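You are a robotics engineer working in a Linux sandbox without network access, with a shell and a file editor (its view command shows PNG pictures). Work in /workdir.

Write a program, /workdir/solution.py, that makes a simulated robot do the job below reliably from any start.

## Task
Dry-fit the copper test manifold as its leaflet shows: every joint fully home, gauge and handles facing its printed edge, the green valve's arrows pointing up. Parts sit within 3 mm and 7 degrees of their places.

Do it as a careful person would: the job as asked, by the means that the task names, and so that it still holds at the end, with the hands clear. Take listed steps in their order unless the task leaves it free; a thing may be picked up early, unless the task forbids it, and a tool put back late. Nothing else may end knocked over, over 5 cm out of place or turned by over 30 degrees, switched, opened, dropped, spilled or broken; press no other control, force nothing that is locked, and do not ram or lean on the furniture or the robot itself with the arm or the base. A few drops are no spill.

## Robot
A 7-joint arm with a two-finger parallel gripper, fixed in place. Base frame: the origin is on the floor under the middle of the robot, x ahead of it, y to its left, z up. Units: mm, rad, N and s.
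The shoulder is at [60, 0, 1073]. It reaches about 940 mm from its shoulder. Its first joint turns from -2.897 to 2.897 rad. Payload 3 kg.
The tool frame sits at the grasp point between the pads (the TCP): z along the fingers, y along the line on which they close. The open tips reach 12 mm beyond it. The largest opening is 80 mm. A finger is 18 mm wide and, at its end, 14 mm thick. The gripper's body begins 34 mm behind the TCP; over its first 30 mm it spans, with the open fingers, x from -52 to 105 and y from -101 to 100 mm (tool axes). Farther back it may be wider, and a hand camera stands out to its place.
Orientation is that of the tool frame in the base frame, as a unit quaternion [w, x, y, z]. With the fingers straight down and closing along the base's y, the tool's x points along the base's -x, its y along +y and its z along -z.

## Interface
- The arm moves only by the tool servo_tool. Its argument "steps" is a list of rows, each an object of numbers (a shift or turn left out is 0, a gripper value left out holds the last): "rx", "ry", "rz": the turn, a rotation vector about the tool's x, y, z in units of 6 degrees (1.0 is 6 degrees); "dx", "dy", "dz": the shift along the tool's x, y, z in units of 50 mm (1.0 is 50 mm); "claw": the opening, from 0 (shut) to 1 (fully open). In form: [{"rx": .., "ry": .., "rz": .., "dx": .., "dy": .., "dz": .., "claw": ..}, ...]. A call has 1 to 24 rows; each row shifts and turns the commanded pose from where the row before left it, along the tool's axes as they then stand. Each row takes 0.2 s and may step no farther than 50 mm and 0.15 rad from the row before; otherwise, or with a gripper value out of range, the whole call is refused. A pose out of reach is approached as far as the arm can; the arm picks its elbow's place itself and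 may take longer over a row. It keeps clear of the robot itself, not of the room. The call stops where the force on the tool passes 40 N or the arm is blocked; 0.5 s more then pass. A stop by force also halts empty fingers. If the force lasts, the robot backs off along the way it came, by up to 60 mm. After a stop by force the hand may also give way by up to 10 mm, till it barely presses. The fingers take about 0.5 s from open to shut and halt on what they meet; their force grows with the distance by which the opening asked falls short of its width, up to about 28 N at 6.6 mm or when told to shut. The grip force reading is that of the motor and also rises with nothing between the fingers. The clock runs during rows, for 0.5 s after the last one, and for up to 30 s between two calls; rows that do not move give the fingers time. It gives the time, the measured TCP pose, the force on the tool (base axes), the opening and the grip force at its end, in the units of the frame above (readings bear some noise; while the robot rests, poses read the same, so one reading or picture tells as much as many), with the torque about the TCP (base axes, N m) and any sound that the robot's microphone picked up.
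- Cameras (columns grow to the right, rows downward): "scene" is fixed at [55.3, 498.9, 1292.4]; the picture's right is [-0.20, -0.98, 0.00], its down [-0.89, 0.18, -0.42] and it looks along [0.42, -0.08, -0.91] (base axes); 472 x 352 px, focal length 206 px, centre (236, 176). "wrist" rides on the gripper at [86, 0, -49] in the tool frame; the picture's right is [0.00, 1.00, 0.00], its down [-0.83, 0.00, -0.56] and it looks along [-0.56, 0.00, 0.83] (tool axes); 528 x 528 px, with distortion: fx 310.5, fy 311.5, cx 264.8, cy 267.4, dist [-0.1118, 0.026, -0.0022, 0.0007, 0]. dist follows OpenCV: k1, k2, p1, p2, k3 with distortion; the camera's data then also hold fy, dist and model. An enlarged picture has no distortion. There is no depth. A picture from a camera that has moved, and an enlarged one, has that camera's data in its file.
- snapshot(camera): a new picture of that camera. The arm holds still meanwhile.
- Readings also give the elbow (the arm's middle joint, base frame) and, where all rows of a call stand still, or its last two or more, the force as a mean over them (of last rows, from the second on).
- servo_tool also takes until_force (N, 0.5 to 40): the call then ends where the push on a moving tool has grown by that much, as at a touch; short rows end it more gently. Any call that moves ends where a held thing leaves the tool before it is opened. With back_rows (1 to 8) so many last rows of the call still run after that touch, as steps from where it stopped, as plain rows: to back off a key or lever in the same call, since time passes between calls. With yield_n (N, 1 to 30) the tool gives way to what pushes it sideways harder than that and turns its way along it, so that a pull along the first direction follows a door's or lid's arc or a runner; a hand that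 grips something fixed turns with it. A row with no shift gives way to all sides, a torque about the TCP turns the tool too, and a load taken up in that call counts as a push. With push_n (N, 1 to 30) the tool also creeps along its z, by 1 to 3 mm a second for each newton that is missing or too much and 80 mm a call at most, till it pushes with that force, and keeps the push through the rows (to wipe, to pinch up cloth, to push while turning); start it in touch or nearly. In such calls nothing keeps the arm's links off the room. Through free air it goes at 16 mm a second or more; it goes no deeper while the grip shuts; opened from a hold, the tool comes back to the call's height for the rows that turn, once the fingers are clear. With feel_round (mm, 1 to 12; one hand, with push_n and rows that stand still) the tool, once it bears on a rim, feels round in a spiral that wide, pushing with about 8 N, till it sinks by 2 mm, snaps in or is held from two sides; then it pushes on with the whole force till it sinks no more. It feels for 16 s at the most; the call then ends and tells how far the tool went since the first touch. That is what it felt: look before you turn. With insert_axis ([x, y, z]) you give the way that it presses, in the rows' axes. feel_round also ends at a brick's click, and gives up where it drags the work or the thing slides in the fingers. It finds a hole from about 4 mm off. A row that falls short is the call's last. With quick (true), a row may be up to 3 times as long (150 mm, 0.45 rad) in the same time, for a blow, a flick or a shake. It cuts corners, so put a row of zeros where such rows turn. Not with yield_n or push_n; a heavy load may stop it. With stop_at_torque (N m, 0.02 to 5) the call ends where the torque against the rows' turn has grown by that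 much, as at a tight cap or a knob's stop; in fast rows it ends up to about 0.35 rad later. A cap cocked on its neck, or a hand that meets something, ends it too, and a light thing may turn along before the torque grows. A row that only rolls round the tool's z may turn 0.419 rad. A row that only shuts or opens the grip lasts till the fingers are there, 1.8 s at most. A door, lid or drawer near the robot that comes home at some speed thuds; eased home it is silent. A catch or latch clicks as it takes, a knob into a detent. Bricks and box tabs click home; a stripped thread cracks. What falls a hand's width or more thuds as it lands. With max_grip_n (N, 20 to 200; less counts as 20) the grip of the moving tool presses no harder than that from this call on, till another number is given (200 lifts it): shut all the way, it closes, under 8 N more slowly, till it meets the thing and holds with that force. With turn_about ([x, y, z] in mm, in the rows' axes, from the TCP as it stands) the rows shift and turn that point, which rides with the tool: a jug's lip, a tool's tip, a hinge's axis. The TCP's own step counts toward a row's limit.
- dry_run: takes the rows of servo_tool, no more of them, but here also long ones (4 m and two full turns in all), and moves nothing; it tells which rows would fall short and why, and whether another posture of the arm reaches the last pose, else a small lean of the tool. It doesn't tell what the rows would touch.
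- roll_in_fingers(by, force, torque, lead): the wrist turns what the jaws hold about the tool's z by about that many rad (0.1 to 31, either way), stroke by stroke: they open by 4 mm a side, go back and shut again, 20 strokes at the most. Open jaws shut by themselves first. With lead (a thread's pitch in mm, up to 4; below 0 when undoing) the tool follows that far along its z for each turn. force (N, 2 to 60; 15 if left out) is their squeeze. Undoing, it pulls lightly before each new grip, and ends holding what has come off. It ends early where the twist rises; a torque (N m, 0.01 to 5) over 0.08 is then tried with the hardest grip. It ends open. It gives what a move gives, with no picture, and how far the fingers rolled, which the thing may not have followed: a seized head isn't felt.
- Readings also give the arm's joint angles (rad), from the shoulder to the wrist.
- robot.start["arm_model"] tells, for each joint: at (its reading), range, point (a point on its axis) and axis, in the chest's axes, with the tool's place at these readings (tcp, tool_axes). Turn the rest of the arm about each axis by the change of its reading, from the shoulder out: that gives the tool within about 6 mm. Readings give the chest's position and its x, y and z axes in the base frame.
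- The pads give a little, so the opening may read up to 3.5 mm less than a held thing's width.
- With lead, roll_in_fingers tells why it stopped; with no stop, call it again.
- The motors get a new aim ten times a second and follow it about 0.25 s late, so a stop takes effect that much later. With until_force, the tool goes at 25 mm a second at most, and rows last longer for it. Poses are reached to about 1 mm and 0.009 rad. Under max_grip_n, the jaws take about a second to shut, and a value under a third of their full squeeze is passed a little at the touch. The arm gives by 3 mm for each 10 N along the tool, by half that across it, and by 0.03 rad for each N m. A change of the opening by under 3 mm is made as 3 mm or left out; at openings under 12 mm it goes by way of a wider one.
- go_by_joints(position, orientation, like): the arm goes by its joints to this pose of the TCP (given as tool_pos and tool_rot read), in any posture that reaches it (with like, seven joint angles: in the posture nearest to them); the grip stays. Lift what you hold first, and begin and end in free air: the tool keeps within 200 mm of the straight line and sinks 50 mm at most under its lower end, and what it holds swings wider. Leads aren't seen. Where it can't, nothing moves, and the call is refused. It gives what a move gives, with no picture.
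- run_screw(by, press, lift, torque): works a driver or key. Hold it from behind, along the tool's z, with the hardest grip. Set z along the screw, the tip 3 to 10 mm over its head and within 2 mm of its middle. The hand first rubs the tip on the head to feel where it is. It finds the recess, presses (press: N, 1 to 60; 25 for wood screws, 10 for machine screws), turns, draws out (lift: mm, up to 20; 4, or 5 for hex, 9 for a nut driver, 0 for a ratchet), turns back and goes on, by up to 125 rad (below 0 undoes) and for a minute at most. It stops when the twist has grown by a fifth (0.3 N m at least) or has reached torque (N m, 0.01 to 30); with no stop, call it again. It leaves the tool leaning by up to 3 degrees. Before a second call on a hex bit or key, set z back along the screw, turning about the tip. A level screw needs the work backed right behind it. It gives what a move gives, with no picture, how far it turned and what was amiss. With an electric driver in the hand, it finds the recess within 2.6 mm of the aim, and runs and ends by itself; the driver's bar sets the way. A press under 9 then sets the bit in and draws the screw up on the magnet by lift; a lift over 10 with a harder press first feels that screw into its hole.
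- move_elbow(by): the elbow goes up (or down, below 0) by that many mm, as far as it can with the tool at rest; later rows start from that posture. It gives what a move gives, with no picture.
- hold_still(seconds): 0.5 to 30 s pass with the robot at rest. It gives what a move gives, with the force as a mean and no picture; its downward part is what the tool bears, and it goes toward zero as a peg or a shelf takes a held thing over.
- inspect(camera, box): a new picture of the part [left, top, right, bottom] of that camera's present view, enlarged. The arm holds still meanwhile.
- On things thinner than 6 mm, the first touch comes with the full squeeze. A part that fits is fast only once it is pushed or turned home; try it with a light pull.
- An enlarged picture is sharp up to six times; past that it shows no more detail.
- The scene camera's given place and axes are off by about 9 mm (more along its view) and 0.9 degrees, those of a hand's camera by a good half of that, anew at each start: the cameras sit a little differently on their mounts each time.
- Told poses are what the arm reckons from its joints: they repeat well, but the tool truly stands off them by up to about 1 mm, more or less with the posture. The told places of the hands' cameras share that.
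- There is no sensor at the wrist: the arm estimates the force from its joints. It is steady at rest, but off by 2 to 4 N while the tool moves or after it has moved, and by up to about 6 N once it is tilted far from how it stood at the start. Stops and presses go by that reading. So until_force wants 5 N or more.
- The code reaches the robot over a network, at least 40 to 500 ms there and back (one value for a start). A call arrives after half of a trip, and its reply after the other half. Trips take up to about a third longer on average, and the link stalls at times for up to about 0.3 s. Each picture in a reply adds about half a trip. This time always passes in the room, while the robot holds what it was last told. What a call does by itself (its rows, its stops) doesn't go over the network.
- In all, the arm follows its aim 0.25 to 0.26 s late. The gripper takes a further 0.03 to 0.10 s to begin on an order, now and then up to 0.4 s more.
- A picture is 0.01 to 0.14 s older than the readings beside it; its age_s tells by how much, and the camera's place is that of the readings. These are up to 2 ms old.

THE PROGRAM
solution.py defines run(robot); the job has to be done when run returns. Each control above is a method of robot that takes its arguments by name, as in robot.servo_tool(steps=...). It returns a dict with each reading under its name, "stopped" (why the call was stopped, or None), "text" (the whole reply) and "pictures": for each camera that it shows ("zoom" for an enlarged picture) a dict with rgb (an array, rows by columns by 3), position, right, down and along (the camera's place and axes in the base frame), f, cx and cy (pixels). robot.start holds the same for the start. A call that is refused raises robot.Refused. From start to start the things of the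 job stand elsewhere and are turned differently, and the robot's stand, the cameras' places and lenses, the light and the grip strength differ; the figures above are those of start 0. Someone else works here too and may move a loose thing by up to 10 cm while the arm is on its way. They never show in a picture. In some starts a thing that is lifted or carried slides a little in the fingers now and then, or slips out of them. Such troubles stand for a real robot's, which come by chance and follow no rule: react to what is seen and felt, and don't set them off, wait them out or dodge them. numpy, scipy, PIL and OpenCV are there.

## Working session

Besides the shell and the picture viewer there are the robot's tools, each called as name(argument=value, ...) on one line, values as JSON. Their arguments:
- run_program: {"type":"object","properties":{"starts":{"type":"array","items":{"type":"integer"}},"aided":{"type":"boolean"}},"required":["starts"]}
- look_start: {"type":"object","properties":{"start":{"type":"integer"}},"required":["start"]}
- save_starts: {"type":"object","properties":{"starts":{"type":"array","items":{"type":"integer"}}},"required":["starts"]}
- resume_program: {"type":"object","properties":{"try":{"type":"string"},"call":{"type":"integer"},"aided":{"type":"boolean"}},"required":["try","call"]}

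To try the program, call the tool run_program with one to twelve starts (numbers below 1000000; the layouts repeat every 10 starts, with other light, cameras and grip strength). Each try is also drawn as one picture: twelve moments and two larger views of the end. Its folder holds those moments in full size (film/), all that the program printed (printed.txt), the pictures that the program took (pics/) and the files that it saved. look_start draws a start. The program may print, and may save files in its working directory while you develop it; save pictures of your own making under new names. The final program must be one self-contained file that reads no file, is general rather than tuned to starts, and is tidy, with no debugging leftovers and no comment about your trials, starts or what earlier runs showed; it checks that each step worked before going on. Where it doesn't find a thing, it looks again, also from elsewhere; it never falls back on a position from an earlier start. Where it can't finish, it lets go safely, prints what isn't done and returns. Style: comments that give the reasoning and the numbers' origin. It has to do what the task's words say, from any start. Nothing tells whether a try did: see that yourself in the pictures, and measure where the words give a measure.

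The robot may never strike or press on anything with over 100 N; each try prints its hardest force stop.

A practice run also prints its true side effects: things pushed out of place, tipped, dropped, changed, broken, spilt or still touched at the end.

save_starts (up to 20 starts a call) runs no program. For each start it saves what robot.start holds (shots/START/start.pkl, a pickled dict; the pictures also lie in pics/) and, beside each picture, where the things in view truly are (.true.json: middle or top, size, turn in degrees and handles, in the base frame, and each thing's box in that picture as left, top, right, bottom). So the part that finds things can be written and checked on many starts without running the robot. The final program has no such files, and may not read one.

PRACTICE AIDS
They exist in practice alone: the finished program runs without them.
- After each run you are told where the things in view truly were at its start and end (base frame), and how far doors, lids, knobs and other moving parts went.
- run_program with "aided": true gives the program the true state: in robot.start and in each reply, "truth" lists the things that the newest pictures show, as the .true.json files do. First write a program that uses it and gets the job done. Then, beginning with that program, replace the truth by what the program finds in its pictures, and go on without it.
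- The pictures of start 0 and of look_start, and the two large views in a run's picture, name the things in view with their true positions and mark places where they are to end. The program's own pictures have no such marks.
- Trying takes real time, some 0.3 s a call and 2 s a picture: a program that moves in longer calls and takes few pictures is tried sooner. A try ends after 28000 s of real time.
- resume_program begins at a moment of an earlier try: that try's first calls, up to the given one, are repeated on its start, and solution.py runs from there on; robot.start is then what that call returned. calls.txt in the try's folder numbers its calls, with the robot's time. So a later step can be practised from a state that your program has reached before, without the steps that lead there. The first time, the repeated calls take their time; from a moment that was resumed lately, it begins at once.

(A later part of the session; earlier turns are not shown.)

View /workdir/view/a.png

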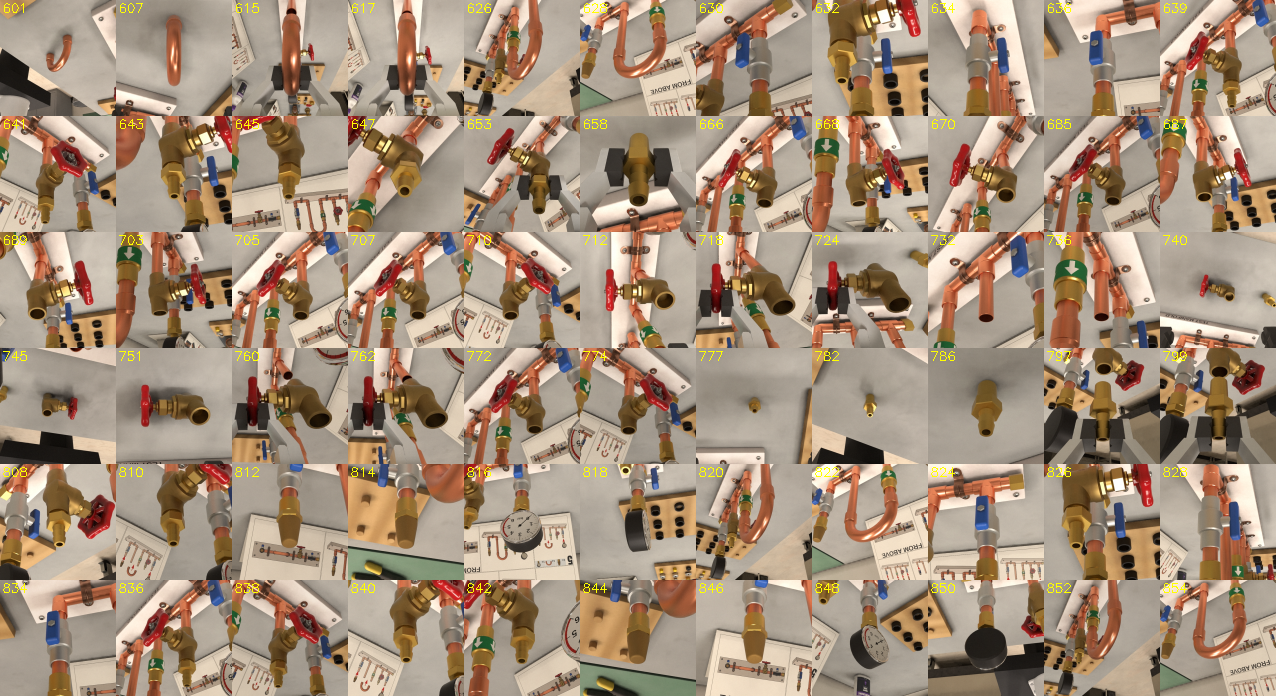

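run_program(starts=[5125,5126,5127,5128,5129])

```text
start 5125: the program ran to its end; ended at 1388 s after 705 calls; force stops 0; side effects: none; picture: runs/051_start5125/film.png
truly, at the start (base frame, mm): short copper riser middle [115.0, 431.0, 755.0], turned 151.0 degrees; blue ball cock middle [602.0, 275.0, 778.0], turned -134.0 degrees; short copper riser middle [388.0, 598.0, 755.0], turned 110.0 degrees; manifold gauge middle [720.0, 318.0, 770.0], turned 11.0 degrees; medium copper riser middle [274.0, 648.0, 785.0], turned -38.0 degrees; wheel valve middle [395.0, 295.0, 757.0], turned 106.0 degrees; medium copper riser middle [231.0, 682.0, 785.0], turned -38.0 degrees; check valve middle [484.0, 262.0, 759.0], turned 81.0 degrees; return bend middle [355.0, 472.0, 782.0], turned -55.0 degrees; long copper riser middle [188.0, 716.0, 821.0], turned -38.0 degrees; short copper riser middle [257.0, 334.0, 755.0], turned 136.0 degrees; blue ball cock middle [296.0, 261.0, 760.0], turned 27.0 degrees; short copper riser middle [298.0, 394.0, 755.0], turned -158.0 degrees; air silencer middle [550.0, 314.0, 774.0], turned -137.0 degrees; pipe board middle [172.0, 607.0, 747.0], turned -38.0 degrees; manifold leaflet middle [568.0, 665.0, 863.0], turned -47.0 degrees
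truly, at the end (base frame, mm): short copper riser middle [522.0, 339.0, 871.0], turned 21.0 degrees; blue ball cock middle [304.0, 545.0, 834.0], turned -46.0 degrees; short copper riser middle [311.0, 551.0, 797.0], turned 40.0 degrees; manifold gauge middle [310.0, 551.0, 918.0], turned -46.0 degrees; medium copper riser middle [364.0, 498.0, 810.0], turned 39.0 degrees; wheel valve middle [346.0, 481.0, 856.0], turned -44.0 degrees; hose tail middle [361.0, 497.0, 892.0], turned 165.0 degrees; medium copper riser middle [417.0, 446.0, 809.0], turned -77.0 degrees; check valve middle [417.0, 446.0, 858.0], turned 52.0 degrees; short copper riser middle [417.0, 446.0, 894.0], turned 117.0 degrees; return bend middle [444.0, 419.0, 934.0], turned 135.0 degrees; long copper riser middle [470.0, 392.0, 845.0], turned 145.0 degrees; short copper riser middle [310.0, 551.0, 871.0], turned 118.0 degrees; blue ball cock middle [517.0, 333.0, 834.0], turned -44.0 degrees; short copper riser middle [523.0, 339.0, 797.0], turned -39.0 degrees; air silencer middle [522.0, 339.0, 903.0], turned 71.0 degrees
Set back: the wheel valve slipped out of the fingers.
Set back: the hose tail slipped out of the fingers.
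Set back: the hose tail slipped out of the fingers.
Set back: the short riser slipped out of the fingers.
The manifold is dry-fitted and checked.

start 5126: the program ran to its end; ended at 1232 s after 645 calls; force stops 0; side effects: none; picture: runs/051_start5126/film.png
truly, at the start (base frame, mm): short copper riser middle [45.0, 468.0, 755.0], turned -4.0 degrees; blue ball cock middle [199.0, 365.0, 760.0], turned -72.0 degrees; short copper riser middle [93.0, 511.0, 755.0], turned -60.0 degrees; manifold gauge middle [604.0, 222.0, 788.0], turned 69.0 degrees; medium copper riser middle [231.0, 749.0, 785.0], turned -51.0 degrees; wheel valve middle [538.0, 59.0, 757.0], turned -14.0 degrees; check valve middle [269.0, 273.0, 759.0], turned -120.0 degrees; short copper riser middle [280.0, 383.0, 755.0], turned 26.0 degrees; return bend middle [45.0, 568.0, 763.0], turned -163.0 degrees; long copper riser middle [162.0, 835.0, 821.0], turned -51.0 degrees; short copper riser middle [93.0, 665.0, 773.0], turned -176.0 degrees; blue ball cock middle [408.0, 284.0, 760.0], turned -23.0 degrees; air silencer middle [320.0, 345.0, 755.0], turned -72.0 degrees
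truly, at the end (base frame, mm): short copper riser middle [452.0, 410.0, 871.0], turned -109.0 degrees; blue ball cock middle [446.0, 404.0, 834.0], turned -46.0 degrees; short copper riser middle [240.0, 622.0, 871.0], turned -130.0 degrees; manifold gauge middle [239.0, 622.0, 918.0], turned -46.0 degrees; medium copper riser middle [293.0, 569.0, 810.0], turned -5.0 degrees; wheel valve middle [275.0, 552.0, 856.0], turned -46.0 degrees; hose tail middle [291.0, 567.0, 892.0], turned 85.0 degrees; medium copper riser middle [346.0, 516.0, 809.0], turned -94.0 degrees; check valve middle [347.0, 516.0, 858.0], turned -19.0 degrees; short copper riser middle [240.0, 622.0, 797.0], turned 4.0 degrees; return bend middle [373.0, 490.0, 934.0], turned -45.0 degrees; long copper riser middle [399.0, 463.0, 845.0], turned -34.0 degrees; short copper riser middle [452.0, 410.0, 797.0], turned 16.0 degrees; blue ball cock middle [234.0, 616.0, 834.0], turned -45.0 degrees; short copper riser middle [347.0, 516.0, 894.0], turned -172.0 degrees; air silencer middle [452.0, 409.0, 903.0], turned 70.0 degrees
Set back: the check valve slipped out of the fingers.
Set back: the hose tail slipped out of the fingers.
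The manifold is dry-fitted and checked.

start 5127: the program ran to its end; ended at 1417 s after 715 calls; force stops 0; side effects: none; picture: runs/051_start5127/film.png
truly, at the start (base frame, mm): short copper riser middle [536.0, 628.0, 755.0], turned -76.0 degrees; blue ball cock middle [567.0, 28.0, 760.0], turned 8.0 degrees; short copper riser middle [435.0, 545.0, 755.0], turned 12.0 degrees; manifold gauge middle [506.0, -65.0, 788.0], turned 91.0 degrees; medium copper riser middle [695.0, 480.0, 785.0], turned -90.0 degrees; wheel valve middle [745.0, 55.0, 757.0], turned 13.0 degrees; hose tail middle [545.0, 426.0, 755.0], turned 143.0 degrees; medium copper riser middle [695.0, 535.0, 785.0], turned -90.0 degrees; check valve middle [721.0, 154.0, 759.0], turned -31.0 degrees; short copper riser middle [676.0, 324.0, 774.0], turned 38.0 degrees; return bend middle [447.0, 308.0, 763.0], turned 167.0 degrees; long copper riser middle [695.0, 590.0, 821.0], turned -90.0 degrees; short copper riser middle [628.0, 314.0, 774.0], turned 178.0 degrees; blue ball cock middle [428.0, 144.0, 760.0], turned 72.0 degrees; short copper riser middle [749.0, 547.0, 755.0], turned 165.0 degrees; air silencer middle [513.0, -152.0, 773.0], turned 112.0 degrees
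truly, at the end (base frame, mm): short copper riser middle [659.0, 70.0, 871.0], turned 18.0 degrees; blue ball cock middle [651.0, 370.0, 834.0], turned -89.0 degrees; short copper riser middle [659.0, 370.0, 871.0], turned -140.0 degrees; manifold gauge middle [659.0, 370.0, 918.0], turned -91.0 degrees; medium copper riser middle [659.0, 295.0, 810.0], turned -39.0 degrees; wheel valve middle [635.0, 295.0, 856.0], turned -90.0 degrees; hose tail middle [657.0, 295.0, 892.0], turned 58.0 degrees; medium copper riser middle [660.0, 220.0, 809.0], turned -39.0 degrees; check valve middle [660.0, 220.0, 858.0], turned 54.0 degrees; return bend middle [660.0, 183.0, 934.0], turned -90.0 degrees; long copper riser middle [660.0, 145.0, 845.0], turned -103.0 degrees; short copper riser middle [660.0, 370.0, 797.0], turned -118.0 degrees; blue ball cock middle [650.0, 70.0, 834.0], turned -89.0 degrees; short copper riser middle [660.0, 220.0, 894.0], turned 56.0 degrees; air silencer middle [658.0, 71.0, 903.0], turned 130.0 degrees; manifold leaflet middle [922.0, 122.0, 863.0], turned -97.0 degrees
Set back: the gauge slipped out of the fingers.
The manifold is dry-fitted and checked.

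start 5128: the program ran to its end; ended at 1345 s after 647 calls; force stops 0; side effects: none; picture: runs/051_start5128/film.png
truly, at the start (base frame, mm): short copper riser middle [742.0, 381.0, 755.0], turned -142.0 degrees; blue ball cock middle [538.0, -258.0, 778.0], turned 99.0 degrees; short copper riser middle [704.0, 348.0, 755.0], turned -133.0 degrees; manifold gauge middle [499.0, -32.0, 770.0], turned -155.0 degrees; medium copper riser middle [645.0, 380.0, 785.0], turned -90.0 degrees; wheel valve middle [697.0, -159.0, 775.0], turned -83.0 degrees; hose tail middle [410.0, 201.0, 755.0], turned -166.0 degrees; medium copper riser middle [645.0, 435.0, 785.0], turned -90.0 degrees; check valve middle [631.0, -320.0, 743.0], turned -152.0 degrees; short copper riser middle [375.0, 286.0, 755.0], turned 49.0 degrees; return bend middle [456.0, 272.0, 763.0], turned -137.0 degrees; long copper riser middle [645.0, 490.0, 821.0], turned -90.0 degrees; short copper riser middle [485.0, 534.0, 755.0], turned -52.0 degrees; blue ball cock middle [364.0, -154.0, 760.0], turned 48.0 degrees; short copper riser middle [528.0, 549.0, 738.0], turned 0.0 degrees; air silencer middle [435.0, -332.0, 755.0], turned 5.0 degrees
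truly, at the end (base frame, mm): blue ball cock middle [601.0, 270.0, 834.0], turned -90.0 degrees; manifold gauge middle [609.0, 270.0, 918.0], turned -90.0 degrees; medium copper riser middle [609.0, 195.0, 810.0], turned -50.0 degrees; wheel valve middle [585.0, 197.0, 856.0], turned -95.0 degrees; hose tail middle [607.0, 196.0, 892.0], turned -148.0 degrees; medium copper riser middle [610.0, 120.0, 809.0], turned -119.0 degrees; check valve middle [610.0, 120.0, 858.0], turned 101.0 degrees; return bend middle [610.0, 83.0, 934.0], turned -90.0 degrees; long copper riser middle [610.0, 45.0, 845.0], turned -118.0 degrees; short copper riser middle [609.0, 270.0, 871.0], turned -143.0 degrees; blue ball cock middle [600.0, -30.0, 834.0], turned -91.0 degrees; short copper riser middle [610.0, 120.0, 894.0], turned -46.0 degrees; air silencer middle [608.0, -30.0, 903.0], turned 28.0 degrees; manifold leaflet middle [877.0, 105.0, 863.0], turned -99.0 degrees; fittings board middle [584.0, -182.0, 747.0], turned -84.0 degrees
Set back: the fingers met something on the way to the wheel valve.
The manifold is dry-fitted and checked.

start 5129: the program ran to its end; ended at 1091 s after 538 calls; force stops 0; side effects: none; picture: runs/051_start5129/film.png
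truly, at the start (base frame, mm): short copper riser middle [534.0, 316.0, 774.0], turned 162.0 degrees; blue ball cock middle [390.0, 45.0, 760.0], turned -158.0 degrees; short copper riser middle [403.0, 177.0, 755.0], turned -33.0 degrees; manifold gauge middle [602.0, -24.0, 789.0], turned 124.0 degrees; medium copper riser middle [577.0, 360.0, 785.0], turned -82.0 degrees; wheel valve middle [319.0, -121.0, 757.0], turned 157.0 degrees; hose tail middle [341.0, 358.0, 755.0], turned 13.0 degrees; medium copper riser middle [569.0, 414.0, 785.0], turned -82.0 degrees; check valve middle [469.0, -26.0, 759.0], turned -2.0 degrees; short copper riser middle [313.0, 401.0, 755.0], turned -2.0 degrees; return bend middle [471.0, 587.0, 763.0], turned 149.0 degrees; long copper riser middle [561.0, 469.0, 821.0], turned -82.0 degrees; short copper riser middle [527.0, 32.0, 774.0], turned 89.0 degrees; blue ball cock middle [478.0, -330.0, 760.0], turned 95.0 degrees; short copper riser middle [591.0, 551.0, 755.0], turned -118.0 degrees; air silencer middle [685.0, 73.0, 755.0], turned -89.0 degrees
truly, at the end (base frame, mm): blue ball cock middle [550.0, 270.0, 834.0], turned -90.0 degrees; manifold gauge middle [340.0, 671.0, 770.0], turned -22.0 degrees; medium copper riser middle [559.0, 195.0, 810.0], turned -84.0 degrees; wheel valve middle [535.0, 195.0, 856.0], turned -90.0 degrees; hose tail middle [341.0, 358.0, 755.0], turned 13.0 degrees; check valve middle [560.0, 120.0, 858.0], turned 152.0 degrees; short copper riser middle [314.0, 403.0, 755.0], turned -3.0 degrees; return bend middle [471.0, 587.0, 763.0], turned 149.0 degrees; long copper riser middle [560.0, 45.0, 845.0], turned 156.0 degrees; blue ball cock middle [551.0, -30.0, 834.0],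 turned -90.0 degrees; short copper riser middle [591.0, 551.0, 755.0], turned -118.0 degrees; air silencer middle [340.0, 550.0, 755.0], turned -143.0 degrees; pipe board middle [475.0, 401.0, 747.0], turned -82.0 degrees
Set back: the long riser over socket 4 would not go home.
Set back: the long riser slipped out of the fingers.
Set back: the check valve slipped out of the fingers.
Set back: the robot refused a move (it found no way there; nothing moved).
Set back: the robot refused a move (it found no way there; nothing moved).
Set back: the robot refused a move (it found no way there; nothing moved).
Set back: the robot refused a move (it found no way there; nothing moved).
Set back: the robot refused a move (it found no way there; nothing moved).
Set back: the robot refused a move (it found no way there; nothing moved).
Set back: the robot refused a move (it found no way there; nothing moved).
Set back: the robot refused a move (it found no way there; nothing moved).
Set back: the robot refused a move (it found no way there; nothing moved).
Set back: the robot refused a move (it found no way there; nothing moved).
Set back: the robot refused a move (it found no way there; nothing moved).
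Set back: the robot refused a move (it found no way there; nothing moved).
Set back: the robot refused a move (it found no way there; nothing moved).
Set back: the robot refused a move (it found no way there; nothing moved).
Set back: the robot refused a move (it found no way there; nothing moved).
Set back: the robot refused a move (it found no way there; nothing moved).
Set back: the robot refused a move (it found no way there; nothing moved).
Set back: the robot refused a move (it found no way there; nothing moved).
Set back: the robot refused a move (it found no way there; nothing moved).
Set back: the robot refused a move (it found no way there; nothing moved).
Set back: the robot refused a move (it found no way there; nothing moved).
Set back: the robot refused a move (it found no way there; nothing moved).
Set back: the robot refused a move (it found no way there; nothing moved).
Set back: the robot refused a move (it found no way there; nothing moved).
Set back: the robot refused a move (it found no way there; nothing moved).
Stopped, since the short riser over socket 5 could not be fitted.
Set back: the robot refused a move (it found no way there; nothing moved).
Not done: the short riser over socket 5, the hose tail over socket 2, the short riser over socket 3, the silencer over socket 5, the gauge over socket 1, the return bend over socket 3 and 4.
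```

```bash
cd /workdir; ls runs/051_start5129; tail -60 runs/051_start5129/calls.txt | cut -c1-330
```

```text
calls.txt
film
film.png
pics
printed.txt
solution.py
453 941.8 s servo_tool
454 941.9 s inspect
455 945.8 s servo_tool
456 945.9 s inspect
457 948.9 s servo_tool
458 949.0 s inspect
459 954.7 s servo_tool
460 955.7 s servo_tool
461 955.9 s inspect
462 958.1 s servo_tool
463 963.6 s servo_tool
464 965.1 s servo_tool
465 966.6 s servo_tool
466 966.8 s inspect
467 968.4 s servo_tool
468 969.9 s servo_tool
469 972.0 s servo_tool
470 973.6 s servo_tool
471 974.7 s servo_tool
472 976.2 s servo_tool
473 978.5 s servo_tool
474 978.7 s inspect
475 980.1 s servo_tool
476 980.2 s inspect
477 981.7 s servo_tool
478 982.5 s servo_tool
479 986.2 s servo_tool
480 987.0 s servo_tool
481 988.3 s servo_tool
482 990.2 s servo_tool
483 991.7 s servo_tool
484 993.4 s servo_tool
485 993.6 s inspect
486 997.5 s servo_tool
487 997.7 s inspect
488 1001.3 s servo_tool
489 1001.4 s inspect
490 1007.1 s servo_tool
491 1009.9 s servo_tool
492 1010.1 s inspect
493 1013.9 s servo_tool
494 1014.0 s inspect
495 1015.5 s servo_tool
496 1017.0 s servo_tool
497 1019.0 s servo_tool
498 1020.7 s servo_tool
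499 1021.8 s servo_tool
500 1025.2 s servo_tool
501 1049.4 s servo_tool
502 1054.9 s servo_tool
503 1060.3 s servo_tool
504 1065.8 s servo_tool
505 1071.3 s servo_tool
506 1076.7 s servo_tool
507 1082.2 s servo_tool
508 1084.1 s servo_tool
509 1085.4 s servo_tool
510 1087.3 s servo_tool
511 1088.6 s servo_tool
512 1091.1 s servo_tool
```

```bash
cd /workdir; cat src/d_arm.py
```

```text
# ----------------------------------------------------------------------------- arm

def downward(look, lean=0.0):
    """Fingers down with the camera looking toward the heading `look`; `lean` swings the
    fingertips that way."""
    return rot(Z * look) @ rot(-Y * lean) @ np.diag([-1.0, 1.0, -1.0])


class Chain:
    """The arm's kinematics from the model that the robot reports, for many postures at once."""

    def __init__(self, start):
        model = start['arm_model']
        chest = pose(np.array(start['chest axes']).T, start['chest position'])
        self.at = np.array(model['at'])
        self.low, self.high = np.array(model['range']).T
        self.low[3] = max(self.low[3], 0.5)     # the controller never straightens the elbow further
        self.points = apply(chest, model['point'])
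        self.axes = unit(np.array(model['axis']) @ chest[:3, :3].T)
        self.tool = chest @ pose(Rotation.from_matrix(np.array(model['tool_axes']).T).as_matrix(),
                                 model['tcp'])
        self.shoulder = self.points[0]
        self.bones = np.linalg.norm(self.points[[0, 5]] - self.points[3], axis=1)
        self.wrist = apply(inverse(self.tool), self.points[5])

    def forward(self, q):
        """The tool's pose, and a point on each joint's axis with that axis."""
        T, points, axes = np.tile(np.eye(4), (len(q), 1, 1)), [], []
        for point, axis, turn in zip(self.points, self.axes, (q - self.at).T):
            points.append(T[:, :3, :3] @ point + T[:, :3, 3])
            axes.append(T[:, :3, :3] @ axis)
            R = rot(np.outer(turn, axis))
            T = T @ pose(R, point - R @ point)
        return T @ self.tool, np.stack(points, 1), np.stack(axes, 1)

    def room(self, q):
        """How far the nearest joint is from its end. The elbow's last 0.2 rad add only 5 mm of
        reach, less than the model may be off, so they don't count."""
        return np.minimum(q - self.low - 0.2 * (np.arange(7) == 3), self.high - q).min(-1)

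    def most_room(self, places, fingers):
        """The elbow's room at best, with the TCP at these places and the fingers in these directions.
        The wrist may be anywhere on a circle round the hand."""
        offset = places + self.wrist[2] * fingers - self.shoulder
        along = np.sum(offset * fingers, -1)
        aside = np.sqrt(np.maximum(np.sum(offset ** 2, -1) - along ** 2, 0)) - np.hypot(*self.wrist[:2])
        bend = np.arccos(np.clip((along ** 2 + aside ** 2 - self.bones @ self.bones) / (2 * self.bones.prod()), -1, 1))
        return bend - 0.23      # the arm is straight at 0.47

    def solve(self, q, goals, rounds, tidy=0.0):
        """Damped least squares from q toward the goals. With `tidy` the spare freedom keeps the
        elbow up and the joints off their ends. Gives the postures and what is left over (mm,
        a turn counting as its arc at 300 mm)."""
        for i in range(rounds + 1):
            T, points, axes = self.forward(q)
            miss = np.hstack([goals[:, :3, 3] - T[:, :3, 3],
                              300 * rotvec(goals[:, :3, :3] @ np.swapaxes(T[:, :3, :3], 1, 2))])
            left = np.linalg.norm(miss, axis=1)
            if i == rounds:
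                return q, left
            Jt = np.concatenate([np.cross(axes, T[:, None, :3, 3] - points), 300 * axes], 2)
            J = np.swapaxes(Jt, 1, 2)
            undo = Jt @ np.linalg.inv(J @ Jt + np.eye(6) * (25 + 0.02 * left[:, None, None] ** 2))
            wish = np.maximum(self.low + 0.6 - q, 0) - np.maximum(q - self.high + 0.6, 0)
            wish[:, 2] -= 0.4 * q[:, 2]
            wish *= tidy * (i < rounds - 3)
            step = wish + (undo @ (miss[..., None] - J @ wish[..., None]))[..., 0]
            q = np.clip(q + step / np.maximum(np.abs(step).max(1, keepdims=True) / 0.5, 1), self.low, self.high)

    def ease(self, q):
        """A posture's room up to 0.5, less something for an elbow far to the side, and for a wrist
        that is turned over or bent back past straight: from there the fingers can't be set upright."""
        elbow = np.abs(q[..., 2])
        wrist = np.maximum(np.abs(q[..., 4]) - 1.7, 0) + np.maximum(0.1 - q[..., 5], 0)
        return np.minimum(self.room(q), 0.5) - 0.04 * elbow - 0.3 * np.maximum(elbow - 0.9, 0) - 0.8 * wrist

    def postures(self, goals):
        """Three elbow-up postures for each tool pose, the easiest first, and their ease, which
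        is -1 where the pose is out of reach."""
        q = np.tile([0, 0.3, 0, 2.0, 0, 0.8, 0], (len(goals), 3, 1))
        q[..., 0] = heading((goals[:, :3, 3] - 200 * goals[:, :3, 2] - self.shoulder).T)[:, None]
        q[..., 4] = 0, 1.2, -1.2
        q[..., 6] = np.clip(-self.roll(goals)[:, None] - 0.7 * q[..., 4], self.low[6], self.high[6])
        q, left = self.solve(q.reshape(-1, 7), goals.repeat(3, 0), 22, tidy=0.6)
        ease = np.where((left < 1) & (self.room(q) > 0.08), self.ease(q), -1)
        order = np.argsort(-ease.reshape(-1, 3), 1) + 3 * np.arange(len(goals))[:, None]
        return q[order], ease[order]

    def polar(self, T):
        """A tool pose as azimuth, radius and height about the shoulder, its lean (two numbers,
        along and across the radius) and its roll. The roll is wrapped opposite the middle of the
        last joint's range, so that going straight between such numbers never winds the wrist up."""
        offset = T[..., :3, 3] - self.shoulder
        azimuth = np.arctan2(offset[..., 1], offset[..., 0])
        R = rot(-azimuth[..., None] * Z) @ T[..., :3, :3]
        lean = unit(np.cross(-Z, R[..., 2])) * angle_between(-Z, R[..., 2])[..., None]
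        upright = rot(-lean) @ R
        middle = -(self.low[6] + self.high[6]) / 2
        roll = middle + wrap(np.arctan2(-upright[..., 1, 0], -upright[..., 0, 0]) - middle)
        return np.stack([azimuth, np.hypot(offset[..., 0], offset[..., 1]), T[..., 2, 3],
                         lean[..., 0], lean[..., 1], roll], -1)

    def roll(self, T):
        return self.polar(T)[..., 5]

    def cartesian(self, numbers):
        azimuth, radius, height, u, v, roll = numbers.T
        R = (rot(np.outer(azimuth, Z)) @ rot(np.column_stack([u, v, 0 * u])) @ rot(np.outer(roll, Z))
             @ downward(0))
        return pose(R, np.column_stack([self.shoulder[0] + radius * np.cos(azimuth),
                                        self.shoulder[1] + radius * np.sin(azimuth), height]))

    def arc(self, a, b, pitch=25.0):
        """Poses from a to b, going round the robot rather than past it."""
        a, b = self.polar(a), self.polar(b)
        span = np.abs(b - a) * [max(a[1], b[1]), 1, 1, 200, 200, 200]
        n = int(np.ceil(max(np.linalg.norm(span[:3]), np.linalg.norm(span[3:]), 1) / pitch))
        return self.cartesian(a + np.outer(np.linspace(0, 1, n + 1), b - a))

    def follow(self, q, path):
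        """The postures along a path if the joints move as little as they can; None if it fails."""
        postures, q = [], np.array([q], float)
        for goal in path:
            q, left = self.solve(q, goal[None], 3)
            if left[0] > 3:
                return None
            postures.append(q[0])
        return np.array(postures)


def line(a, b, pitch=25.0):
    """Poses along the straight way from a to b, a turn counting as its arc at 200 mm."""
    turn, shift = rotvec(b[:3, :3] @ a[:3, :3].T), b[:3, 3] - a[:3, 3]
    n = int(np.ceil(max(np.linalg.norm(shift), 200 * np.linalg.norm(turn), 1e-3) / pitch))
    s = np.linspace(0, 1, n + 1)
    return pose(rot(np.outer(s, turn)) @ a[:3, :3], a[:3, 3] + np.outer(s, shift))


def backward(legs):
    return [leg[::-1] for leg in legs[::-1]]


def rows_along(path):
    """servo_tool's rows from pose to pose: shifts in units of 50 mm, turns in units of 6 degrees.
    Steps are split so that none passes a row's limit of 0.15 rad."""
    path = np.concatenate([path[:1]] + [line(a, b, 29)[1:] for a, b in zip(path, path[1:])])
    steps = inverse(path[:-1]) @ path[1:]
    values = np.hstack([steps[:, :3, 3] / 50, rotvec(steps[:, :3, :3]) / np.radians(6)])
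    return [dict(zip(('dx', 'dy', 'dz', 'rx', 'ry', 'rz'), map(float, row))) for row in values]
```

```bash
cd /workdir; cat src/h_arm.py
```

```text
# ----------------------------------------------------------------------------- moving

class Mishap(Exception):
    """A step went otherwise than planned; the job looks afresh and tries again."""


class Dropped(Mishap):
    """The fingers are empty when they shouldn't be."""


class Arm:
    """The robot's calls, with a check of each reply."""

    def __init__(self, robot):
        self.robot, self.now = robot, robot.start
        self.chain = Chain(robot.start)
        self.planner = Planner(self.chain)
        self.lens = robot.start['pictures']['wrist']
        self.camera = Camera(inverse(self.tool) @ told_pose(self.lens))
        self.held = None    # the part between the fingers, posed in the tool's frame
        self.ceiling = self.chain.shoulder[2]       # a height at which the hand clears everything

    @property
    def tool(self):
        w, x, y, z = self.now['tool_rot']
        return pose(Rotation.from_quat([x, y, z, w]).as_matrix(), self.now['tool_pos'])

    @property
    def opening(self):
        return self.now['grip_width']

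    @property
    def loose_opening(self):
        """The opening that frees what the fingers are shut on."""
        return min(self.opening + PLAY, 80)

    @property
    def load(self):
        """The held part in the base frame."""
        return Thing(self.held.kind, self.tool @ self.held.pose)

    def call(self, control, **arguments):
        before = self.opening
        try:
            self.now = control(**arguments)
        except self.robot.Refused as refusal:
            raise Mishap(f'the robot refused a move ({refusal})') from None
        trace(self, arguments)  # dev
        if self.held and (self.opening < min(before - 7, 6) or 'left the tool' in self.now['text']):
            raise Dropped(f'the {self.held.kind.name} slipped out of the fingers')

    def servo(self, rows, **options):
        self.call(self.robot.servo_tool, steps=rows, **options)

    def feel(self, path, force):
        """Goes along a path till the push has grown by the force; True if it has."""
        rows = rows_along(path)
        for first in range(0, len(rows), 24):
            self.servo(rows[first:first + 24], **({'until_force': force} if force else {}))
            if self.now['stopped']:
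                return True
            if 'out of reach' in self.now['text']:
                self.planner.refused.append(path[-1])
                raise Mishap('the arm fell short of a pose')
        return False

    def land(self, goal, force, pitch, early):
        """Goes to a pose by touch; True if it got to within `early` of it. The force reading jumps
        by a few newtons as the arm starts, so a stop before that has to come twice to count."""
        for _ in range(2):
            self.feel(line(self.tool, goal, pitch), force)
            if np.linalg.norm((self.tool - goal)[:3, 3]) < early:
                return True
            log('  early', (self.tool - goal)[:3, 3], self.now['force'], self.now['stopped'])  # dev
        return False

    def glide(self, path):
        """Goes along a path that should be free."""
        if self.feel(path, None):
            raise Mishap(f"the arm was stopped on its way ({self.now['stopped']})")

    def shift(self, by):
        self.glide(line(self.tool, shifted(self.tool, by)))

    def settle(self, goal):
        """Takes out what is left between the tool and a pose close by."""
        self.glide(line(self.tool, goal, 12))

    def open(self, width):
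        self.held = None
        self.servo([{'claw': min(width / 80, 1.0)}, {}])

    def shut(self):
        self.servo([{'claw': 0.0}, {}, {}, {}])

    def outline(self):
        """Points on the fingers and on what they hold."""
        points = hand_points(self.opening)
        return points if self.held is None else np.vstack([points, self.held.skin(5)])

    @property
    def headroom(self):
        """The height at which the hand and its load clear everything."""
        return self.ceiling + (self.held.kind.height if self.held else 0)

    def go(self, goal, things, then=None, may_rise=True):
        """Takes the tool to a goal by the lowest clear way, in a posture from which it can go on
        to the pose `then`. Rows let the elbow drift toward the joints' ends; where that would
        cramp the arm, it goes high over everything by its joints, into a fresh posture."""
        planner, start, now = self.planner, self.tool, self.now['joint angles']
        then, points = goal if then is None else then, self.outline()
        (fresh,), (ease,) = self.chain.postures(then[None])
        cramped = []
        for legs, posture in planner.routes(now, start, goal, then, points, things, self.headroom):
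            if self.chain.ease(posture) > min(ease[0] - 0.1, 0.08 if self.held else 0.22):
                return self.travel(legs)
            cramped.append((self.chain.ease(posture), legs))
        # The way down is found backward from a good posture at its end, so it leads to that.
        up = planner.way_up(now, start, points, things, self.headroom)
        for posture in fresh[ease > -1] if up else ():
            before = self.chain.follow(posture, line(then, goal))
            if before is not None and (down := planner.way_up(before[-1], goal, points, things, self.headroom)):
                self.travel(up[0])
                self.swing(down[0][-1][-1], down[1])
                return self.travel(backward(down[0]))
        if cramped:
            return self.travel(max(cramped, key=lambda route: route[0])[1])
        if may_rise and not up:
            self.rise(things)
            return self.go(goal, things, then, may_rise=False)
        planner.refused.append(then)
        raise Mishap('no clear way was found for the hand')

    def rise(self, things):
        """Takes the hand up over everything; out of a tight spot, it first goes in small steps."""
        for _ in range(20):
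            here = self.now['joint angles'], self.tool, self.outline(), things
            if up := self.planner.way_up(*here, self.headroom):
                return self.travel(up[0])
            if (step := self.planner.wriggle(*here)) is not None:
                log('wriggle', (step - self.tool)[:3, 3])  # dev
                self.settle(step)
        raise Mishap('the hand is hemmed in')

    def swing(self, goal, posture):
        """Goes to a pose high up by the joints."""
        x, y, z, w = Rotation.from_matrix(goal[:3, :3]).as_quat().tolist()
        self.call(self.robot.go_by_joints, position=goal[:3, 3].tolist(), orientation=[w, x, y, z],
                  like=posture.tolist())

    def travel(self, legs):
        """One call for each leg, since the arm cuts the corners within a call."""
        for leg in legs:
            if np.abs(leg[-1] - self.tool)[:3].dot([100, 100, 100, 1]).max() > 1.5:
                self.glide(np.concatenate([self.tool[None], leg[1:]]))

    def picture(self, point=None, radius=None):
        """The hand camera's whole view, or the part of it within a radius of a point."""
        if point is None:
            return self.camera.take(self.robot.snapshot(camera='wrist')['pictures']['wrist'], self.opening)
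        return self.picture_of(point[None], radius)

    def picture_of(self, points, margin):
        """An enlarged picture that shows these points, with a margin (mm) round each."""
        local = apply(inverse(self.tool @ self.camera.in_tool @ self.camera.error), points)
        size, scale = len(self.lens['rgb']), self.lens['f'] / np.maximum(local[:, 2:], 40)
        centre = self.lens['cx'], self.lens['cy']
        low, high = (np.clip(centre + edge((local[:, :2] + side * margin) * scale, 0), 0, size)
                     for edge, side in ((np.min, -1), (np.max, 1)))
        half = max((high - low).max() / 2, size / 12)     # it's sharp up to six times
        middle = np.clip((low + high) / 2, half, size - half)
        box = [int(round(edge)) for edge in (*(middle - half), *(middle + half))]
        return self.camera.take(self.robot.inspect(camera='wrist', box=box)['pictures']['zoom'], self.opening)
```

View /workdir/runs/051_start5129/film.png

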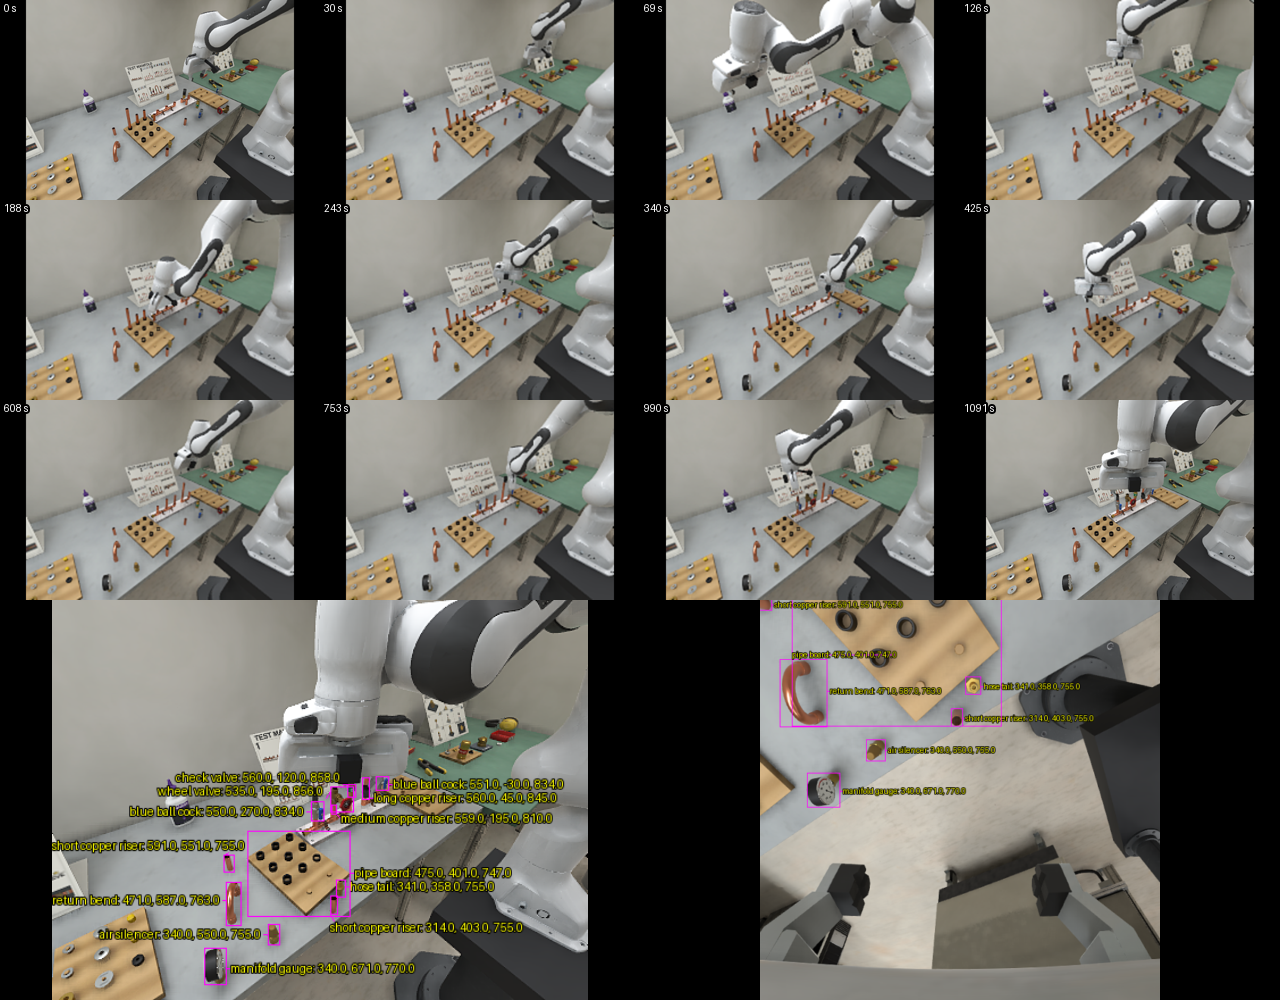

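```bash
cd /workdir; cat dev/mkresume.py dev/build.sh; ls dev src; sed -n 270,480p src/i_job.py
```

```text
# usage: mkresume.py RUN N : builds solution.py to go on after call N of that run
import sys,base64,os; sys.path.insert(0,'/workdir/dev')
from dlib import *
r=Run(sys.argv[1]); n=int(sys.argv[2]); n=min(n,max(r.states)-1); st=r.states[n+1]
import glob; lens=json.load(open(sorted(glob.glob('/workdir/runs/*_'+sys.argv[1].split('_')[1]+'/pics/000_wrist.json'))[0]))
sc=r.scene(n+1); x,y=np.meshgrid(np.arange(-600,421,10),np.arange(100,260,10)); pl=np.vstack([sc.places,apply(sc.manifold.pose,np.dstack([x,y,0*x]).reshape(-1,3))])
blob=base64.b64encode(pickle.dumps((st,r.start,lens,pl.astype(np.float32)))).decode()
open('/tmp/resume.py','w').write(f'''
import base64 as _b
_st,_start,_lens,_pl=_pk.loads(_b.b64decode("{blob}"))
_K={{k.name:k for k in PARTS+(MANIFOLD,PIPE_BOARD,FITTINGS_BOARD,LEAFLET)}}
_run=run
class _R:
    def __init__(s,robot): s._r=robot; s.Refused=robot.Refused; _lens['rgb']=np.zeros((528,528,3),np.uint8); s.start=dict(_start,pictures=dict(wrist=_lens)); s.now=robot.start
    def __getattr__(s,n): return getattr(s._r,n)
def _bearings(job):
    arm=job.arm; arm.now=arm.robot._r.now; arm.camera.error=_st['error']; arm.camera.cast=_st['cast']; arm.camera.in_tool=_st['in_tool']
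    sc=job.scene=Scene(Thing(MANIFOLD,_st['manifold'])); sc.places=_pl.astype(float); np.save('places.npy',sc.places)
    sc.furniture=[Thing(_K[k],T) for k,T in _st['furniture']]; sc.loose=[Thing(_K[k],T,m) for k,T,m in _st['loose']]
    sc.fitted={{SLOTS[i]:Thing(SLOTS[i].kind,T) for i,T in _st['fitted']}}; sc.sound=set(sc.fitted) if {len(sys.argv)<4} else {{s for s in sc.fitted if s.kind is not COCK}}
    if _st['held']: arm.held=Thing(_K[_st['held'][0]],_st['held'][1])
    job.planner.bench, arm.ceiling = sc.bench, sc.bench + 340
Job.get_bearings=_bearings
def run(robot): _run(_R(robot))
''')
os.system('bash /workdir/dev/build.sh /tmp/resume.py')
#!/bin/bash
cd /workdir; cat src/*.py dev/hooks.py $@ > solution.py; python -c "import ast;ast.parse(open('solution.py').read())"
dev:
bak
build.sh
c1.py
c2.py
c3.py
cal9.pkl
cal_x.pkl
cover.py
dial0.pkl
dial1.pkl
dlib.py
e1.py
ed.py
exp1.py
exp2.py
exp3.py
exp4.py
exp_lean.py
f1.py
f2.py
f3.py
g1.py
g10.py
g11.py
g12.py
g13.py
g2.py
g3.py
g4.py
g4_0.txt
g4_1.txt
g5.py
g6.py
g7.py
g8.py
g9.py
h1.py
h10.py
h11.py
h12.py
h2.py
h3.py
h4.py
h5.py
h6.py
h7.py
h8.py
h9.py
hooks.py
inhand0.pkl
inhand1.pkl
k1.py
k10.py
k11.py
k12.py
k2.py
k3.py
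k4.py
k5.py
k6.py
k7.py
k8.py
k9.py
lean.py
lean2.py
lean3.py
lean4.py
lint.py
ls_truth.py
merits.py
mfit.py
mkfinal.py
mkresume.py
mont.py
scene10.pkl
scene11.pkl
scene12.pkl
scene13.pkl
scene14.pkl
scene15.pkl
scene16.pkl
scene17.pkl
scene18.pkl
scene19.pkl
t.py
t2.py
t3.py
th.py
truth.py
v.py
w.py
w2.py
w3.py
w4.py
w5.py
w6.py
x1.py
x2lib.py
xlib.py

src:
a_geom.py
b_models.py
c_view.py
d_arm.py
e_search.py
f_scene.py
g_plan.py
h_arm.py
i_job.py

    def blocker(self, part, works):
        """The next part to take away so that something `works` among the things that are left, or
        None. All other parts are thought away, and put back one by one as long as it still works:
        first the fitted ones, from the bottom up."""
        fitted = self.scene.fitted
        below = {fitted[slot]: [fitted.get(other) for other in slot.below] for slot in SLOTS if slot in fitted}
        gone = [*below, *(t for t in self.scene.needed() if t is not part)]
        if works(self.things(part, *gone)) is None:
            return None
        for thing in list(gone):
            rest = [t for t in gone if t is not thing]
            if not set(below.get(thing, ())) & set(gone) and works(self.things(part, *rest)) is not None:
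                gone = rest
        tops = [t for t in gone[::-1] if not any(t in lower for lower in below.values())]
        return next((t for t in tops if self.planner.take(t, self.things(t))), None)

    def pushes(self, part, stick):
        """Ways to push a lying part along its axis, a little off that, or across it, the best
        first: to where it can be gripped, or at least to a freer and nearer place."""
        fixed, remoteness, options = [self.scene.manifold, *self.scene.furniture], self.scene.remoteness, []
        turns = np.add.outer((0, np.pi), (0, 0.45, -0.45, np.pi / 2)) + heading(part.pose[:3, 2])
        for ahead in rot(np.outer(turns, Z))[..., 0]:
            for length in (25, 60, 110, 180):
                moved, way = Thing(part.kind, shifted(part.pose, length * ahead)), (length + CLOSE) * ahead
                # It mustn't go toward the bench's rim.
                if (remoteness(moved.centre) > max(remoteness(part.centre) + 3, 10)
                        or self.planner.plan_push(part, way, fixed, stick) is None):
                    break
                hold = self.planner.take(moved, fixed, 6)
                options.append((length / 150 + np.linalg.norm(moved.centre - self.arm.chain.shoulder) / 100
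                                + (hold.cost if hold else 7), way))
        return [way for _, way in sorted(options, key=lambda option: option[0])]

    def pushers(self, part):
        """What may push a part: the bare fingertips, or else the longest riser with nothing on it,
        used as a stick. Gives that riser, and itself as the hand would hold it."""
        scene = self.scene
        yield None, None
        taken = [part] + [scene.fitted.get(below) for slot in scene.fitted for below in slot.below]
        for kind, riser in product((LONG, MEDIUM), [*scene.fitted.values(), *scene.needed()]):
            if riser.kind is kind and riser not in taken and not riser.lies:
                if move := self.planner.plan(riser, self.things(riser)):
                    yield riser, Thing(kind, inverse(move.grip))
                    return

    # ---- handling

    def grasp(self, move, views):
        """Closes the fingers on the part, after a last look from just before it."""
        arm, scene, part = self.arm, self.scene, move.part
        goal = skewed(move.source @ move.grip, move.skew)
        arm.go(goal @ pose(p=-STAND_OFF * Z), self.things(), then=goal)
        view = arm.picture(part.centre, part.kind.shape.reach + 15)
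        seen = polish(Thing(part.kind, move.source), views + [view], self.things(part), FREE, (1.5, 0.7))
        in_sight, right = scene.shows(part, [view])
        alone = polish(seen, [view], self.things(part), FREE / 10, (0.7,))
        log('pick', (seen.centre - part.centre), seen.merit, alone.merit, in_sight, right, tr(seen))  # dev
        # A pipe that is seen end on shows little of its colour, but fine edges. If the part was missed
        # here before and then found in the same place, it's the view that is poor, and less is asked.
        doubts = sum(np.linalg.norm(place - part.centre) < 3 for place in self.missed)
        if in_sight > 0.3 and alone.merit < (0.35 if right > 0.4 else 0.65) * 0.6 ** doubts:
            self.missed.append(part.centre)
            raise Mishap(f'the {part.kind.name} seems to have been moved')
        goal, opening = skewed(seen.pose @ move.grip, move.skew), opening_for(move.width, move.skew)
        # The bench's height is known better than the part's, and the fingertips stay above it.
        goal = shifted(goal, Z * max(scene.bench + 0.7 - apply(goal, hand_points(opening))[:, 2].min(), 0))
        self.touched = True
        arm.open(opening)
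        arm.settle(goal @ pose(p=-32 * Z))
        if not arm.land(goal, 8, 5, early=3):
            self.planner.refused.append(goal)
            self.withdraw()
            raise Mishap(f'the fingers met something on the way to the {part.kind.name}')
        arm.shut()
        log('grip', arm.opening, move.width, (inverse(goal) @ arm.tool)[:3, 3])  # dev
        # The pads give, so the opening reads up to 3.5 mm less; a hexagon may be held by its flats.
        if not -5.5 < arm.opening - move.width < 2.5:
            arm.open(max(opening, arm.loose_opening))
            self.withdraw()
            raise Mishap(f'the fingers did not close on the {part.kind.name} as planned')
        scene.forget(part)
        arm.held = Thing(part.kind, inverse(arm.tool) @ goal @ inverse(move.grip))
        arm.held.pose[1, 3] = inverse(move.grip)[1, 3]      # the pads have centred it

    def pick_up(self, move, views):
        """Grasps a part and lifts it clear of its place."""
        source = self.scene.slot_of(move.part)
        self.grasp(move, views)
        if source:
            self.draw_off(source)
        self.arm.shift(Z * LIFT)

    def nudge(self, part, way):
        """Pushes a part out of a place where the fingers can't get round it."""
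        arm, self.touched = self.arm, True
        start = self.planner.plan_push(part, way, self.things(part), arm.held)
        self.planner.pushes_made += 1
        if start is None:
            raise Mishap(f'the {part.kind.name} cannot be pushed as planned')
        log('nudge', part.kind.name, self.scene.manifold.pose[:3, :3].T @ way, self.planner.chain.polar(start), bool(arm.held))  # dev
        arm.go(start @ pose(p=-STAND_OFF * Z), self.things(), then=start)
        arm.shut()
        arm.settle(start @ pose(p=-32 * Z))
        if arm.land(start, 8, 5, early=3):
            arm.feel(line(arm.tool, shifted(start, way), 5), 9)
            part.pose = shifted(part.pose, (arm.tool - start)[:3, 3] - CLOSE * unit(way))
        self.back_off()

    def back_off(self):
        """Backs off along the fingers; the second half only as far as the elbow has room."""
        arm = self.arm
        path = line(arm.tool, arm.tool @ pose(p=-STAND_OFF * Z), 12)
        arm.glide(path[:max(4, np.sum(arm.chain.most_room(path[:, :3, 3], path[:, :3, 2]) > 0.15))])

    def withdraw(self):
        """Lets go, and gets the fingers clear."""
        if self.arm.held:
            self.arm.open(self.arm.loose_opening)
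        self.back_off()
        self.arm.open(80)

    def check_load(self, *more):
        """Measures how the part sits in the hand, in a picture that also shows these points."""
        arm = self.arm
        load = arm.load
        points = np.vstack([apply(load.pose, load.kind.probes), arm.tool[:3, 3], *more])
        view = arm.picture_of(points, 12)
        arm.held = in_hand(arm.held, view, self.things())
        log('   ', tr(arm.load))  # dev
        return view

    def carry(self, goal, height):
        """Carries the load to so high over a pose of the part."""
        grip = inverse(self.arm.held.pose)
        self.arm.go(shifted(goal, Z * height) @ grip, self.things(), then=goal @ grip)

    def draw_off(self, slot):
        """Draws the load most of the way off its joint. It may jam there and take the part below along.
        A side force of some 15 N, the way that the stack leans, binds the lower joints harder by
        their longer levers; a picture then has to show that they have stayed."""
        arm, scene, home, rise = self.arm, self.scene, self.arm.tool, Z * (JOINT - 4)
        below = [scene.fitted[other] for other in slot.below]

        def came_along(part, view):
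            known = self.things(part) + [arm.load]
            stayed, risen = (polish(Thing(part.kind, T), [view], known, RESTING, (1.5, 0.7)).merit
                             for T in (part.pose, shifted(part.pose, rise)))
            log('draw off', part.kind.name, stayed, risen)  # dev
            return risen > stayed + 0.08

        for lean in (2.5, 3.5, 3.5):
            start = shifted(home, -lean * scene.manifold.pose[:3, 1])
            arm.glide(np.concatenate([line(arm.tool, start), line(start, shifted(start, rise), 1.5)]))
            view = arm.picture_of(np.vstack([arm.load.skin(10), *(part.skin(10) for part in below)]), 12)
            if not any(came_along(part, view) for part in below):
                return
            arm.feel(line(arm.tool, shifted(home, -4 * Z), 2), 15)
        scene.fitted[slot] = arm.load
        self.withdraw()
        raise Mishap(f'{slot.name} does not come off alone')

    def put_down(self, goal):
        """Sets the load down on the bench, by touch."""
        arm = self.arm
        self.carry(goal, LIFT)
        self.check_load()
        tool = goal @ inverse(arm.held.pose)
        if angle_between(tool[:3, 2], arm.tool[:3, 2]) > 0.12 and arm.held.merit > CLEARLY:
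            raise Mishap(f'the {arm.held.kind.name} has swivelled in the fingers, so its place is chosen anew')
        if self.planner.slack(tool[None], hand_points(arm.loose_opening), self.things())[0] < -1.5:
            # It has slid in the fingers, so it goes down as it hangs.
            tool = shifted(arm.tool, Z * (self.scene.bench - arm.load.skin(3)[:, 2].min()))
        arm.settle(shifted(tool, Z * (10 if arm.held.merit > CLEARLY else 30)))
        arm.land(shifted(tool, -Z * 12), 5, 1.5, early=14.5)
        log('put', (arm.tool - tool)[:3, 3])  # dev
        self.scene.loose.append(arm.load)
        self.withdraw()

    def unload(self):
        """Gets the hand free after a mishap: the load goes down standing, or as it hangs, or else
        with the fingers straight down, where it may tip over as they open."""
        arm, things = self.arm, self.things()
        for rest in (arm.held.kind.standing, arm.load.pose[:3, :3], downward(0) @ arm.held.pose[:3, :3]):
            goals, fees, *_ = self.resting_places(arm.load, things, [rest])
            # The fingertips may reach a little lower than the part does.
            goals, fees = np.concatenate([goals, shifted(goals, 5 * Z)]), np.concatenate([fees, fees + 5])
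            goal = self.planner.place(arm.held, arm.loose_opening, things, goals, fees)
            if goal is not None:
                return self.put_down(goal)
        raise Mishap(f'the {arm.held.kind.name} cannot be put down')

    def joint_pose(self, slot, goal, view):
        """The goal moved onto the joint as the view shows it; a stack may lean a little."""
        if not slot.below:
            plate = polish(self.scene.manifold, [view], [self.arm.load], [1, 1, 1e-3, 1e-5, 1e-5, 1e-5], (1.5, 0.7),
                           close_to=goal[:3, 3])
            return shifted(goal, (plate.pose - self.scene.manifold.pose)[:3, 3])
        mouths = []
        for below in slot.below:
            part = self.scene.fitted[below]
            seen = polish(part, [view], self.things(part) + [self.arm.load], SWAYING, (2, 1, 0.5))
            before, now = (apply(T, Z * (part.kind.height - JOINT / 2)) for T in (part.pose, seen.pose))
            mouths.append(before + np.clip(now - before, -1.6, 1.6))    # more than that is the picture's error
            log('joint', (seen.centre - part.centre)[:2], seen.merit, self.scene.local(mouths[-1])[:2])  # dev
        turn = np.eye(3)
        if len(mouths) == 2:
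            turn = rot(Z * wrap(heading(mouths[1] - mouths[0]) - heading(self.scene.manifold.pose[:3, 0])))
        return pose(turn @ goal[:3, :3], np.append(np.mean(mouths, 0)[:2], goal[2, 3]))

    def line_up(self, slot, nominal):
```

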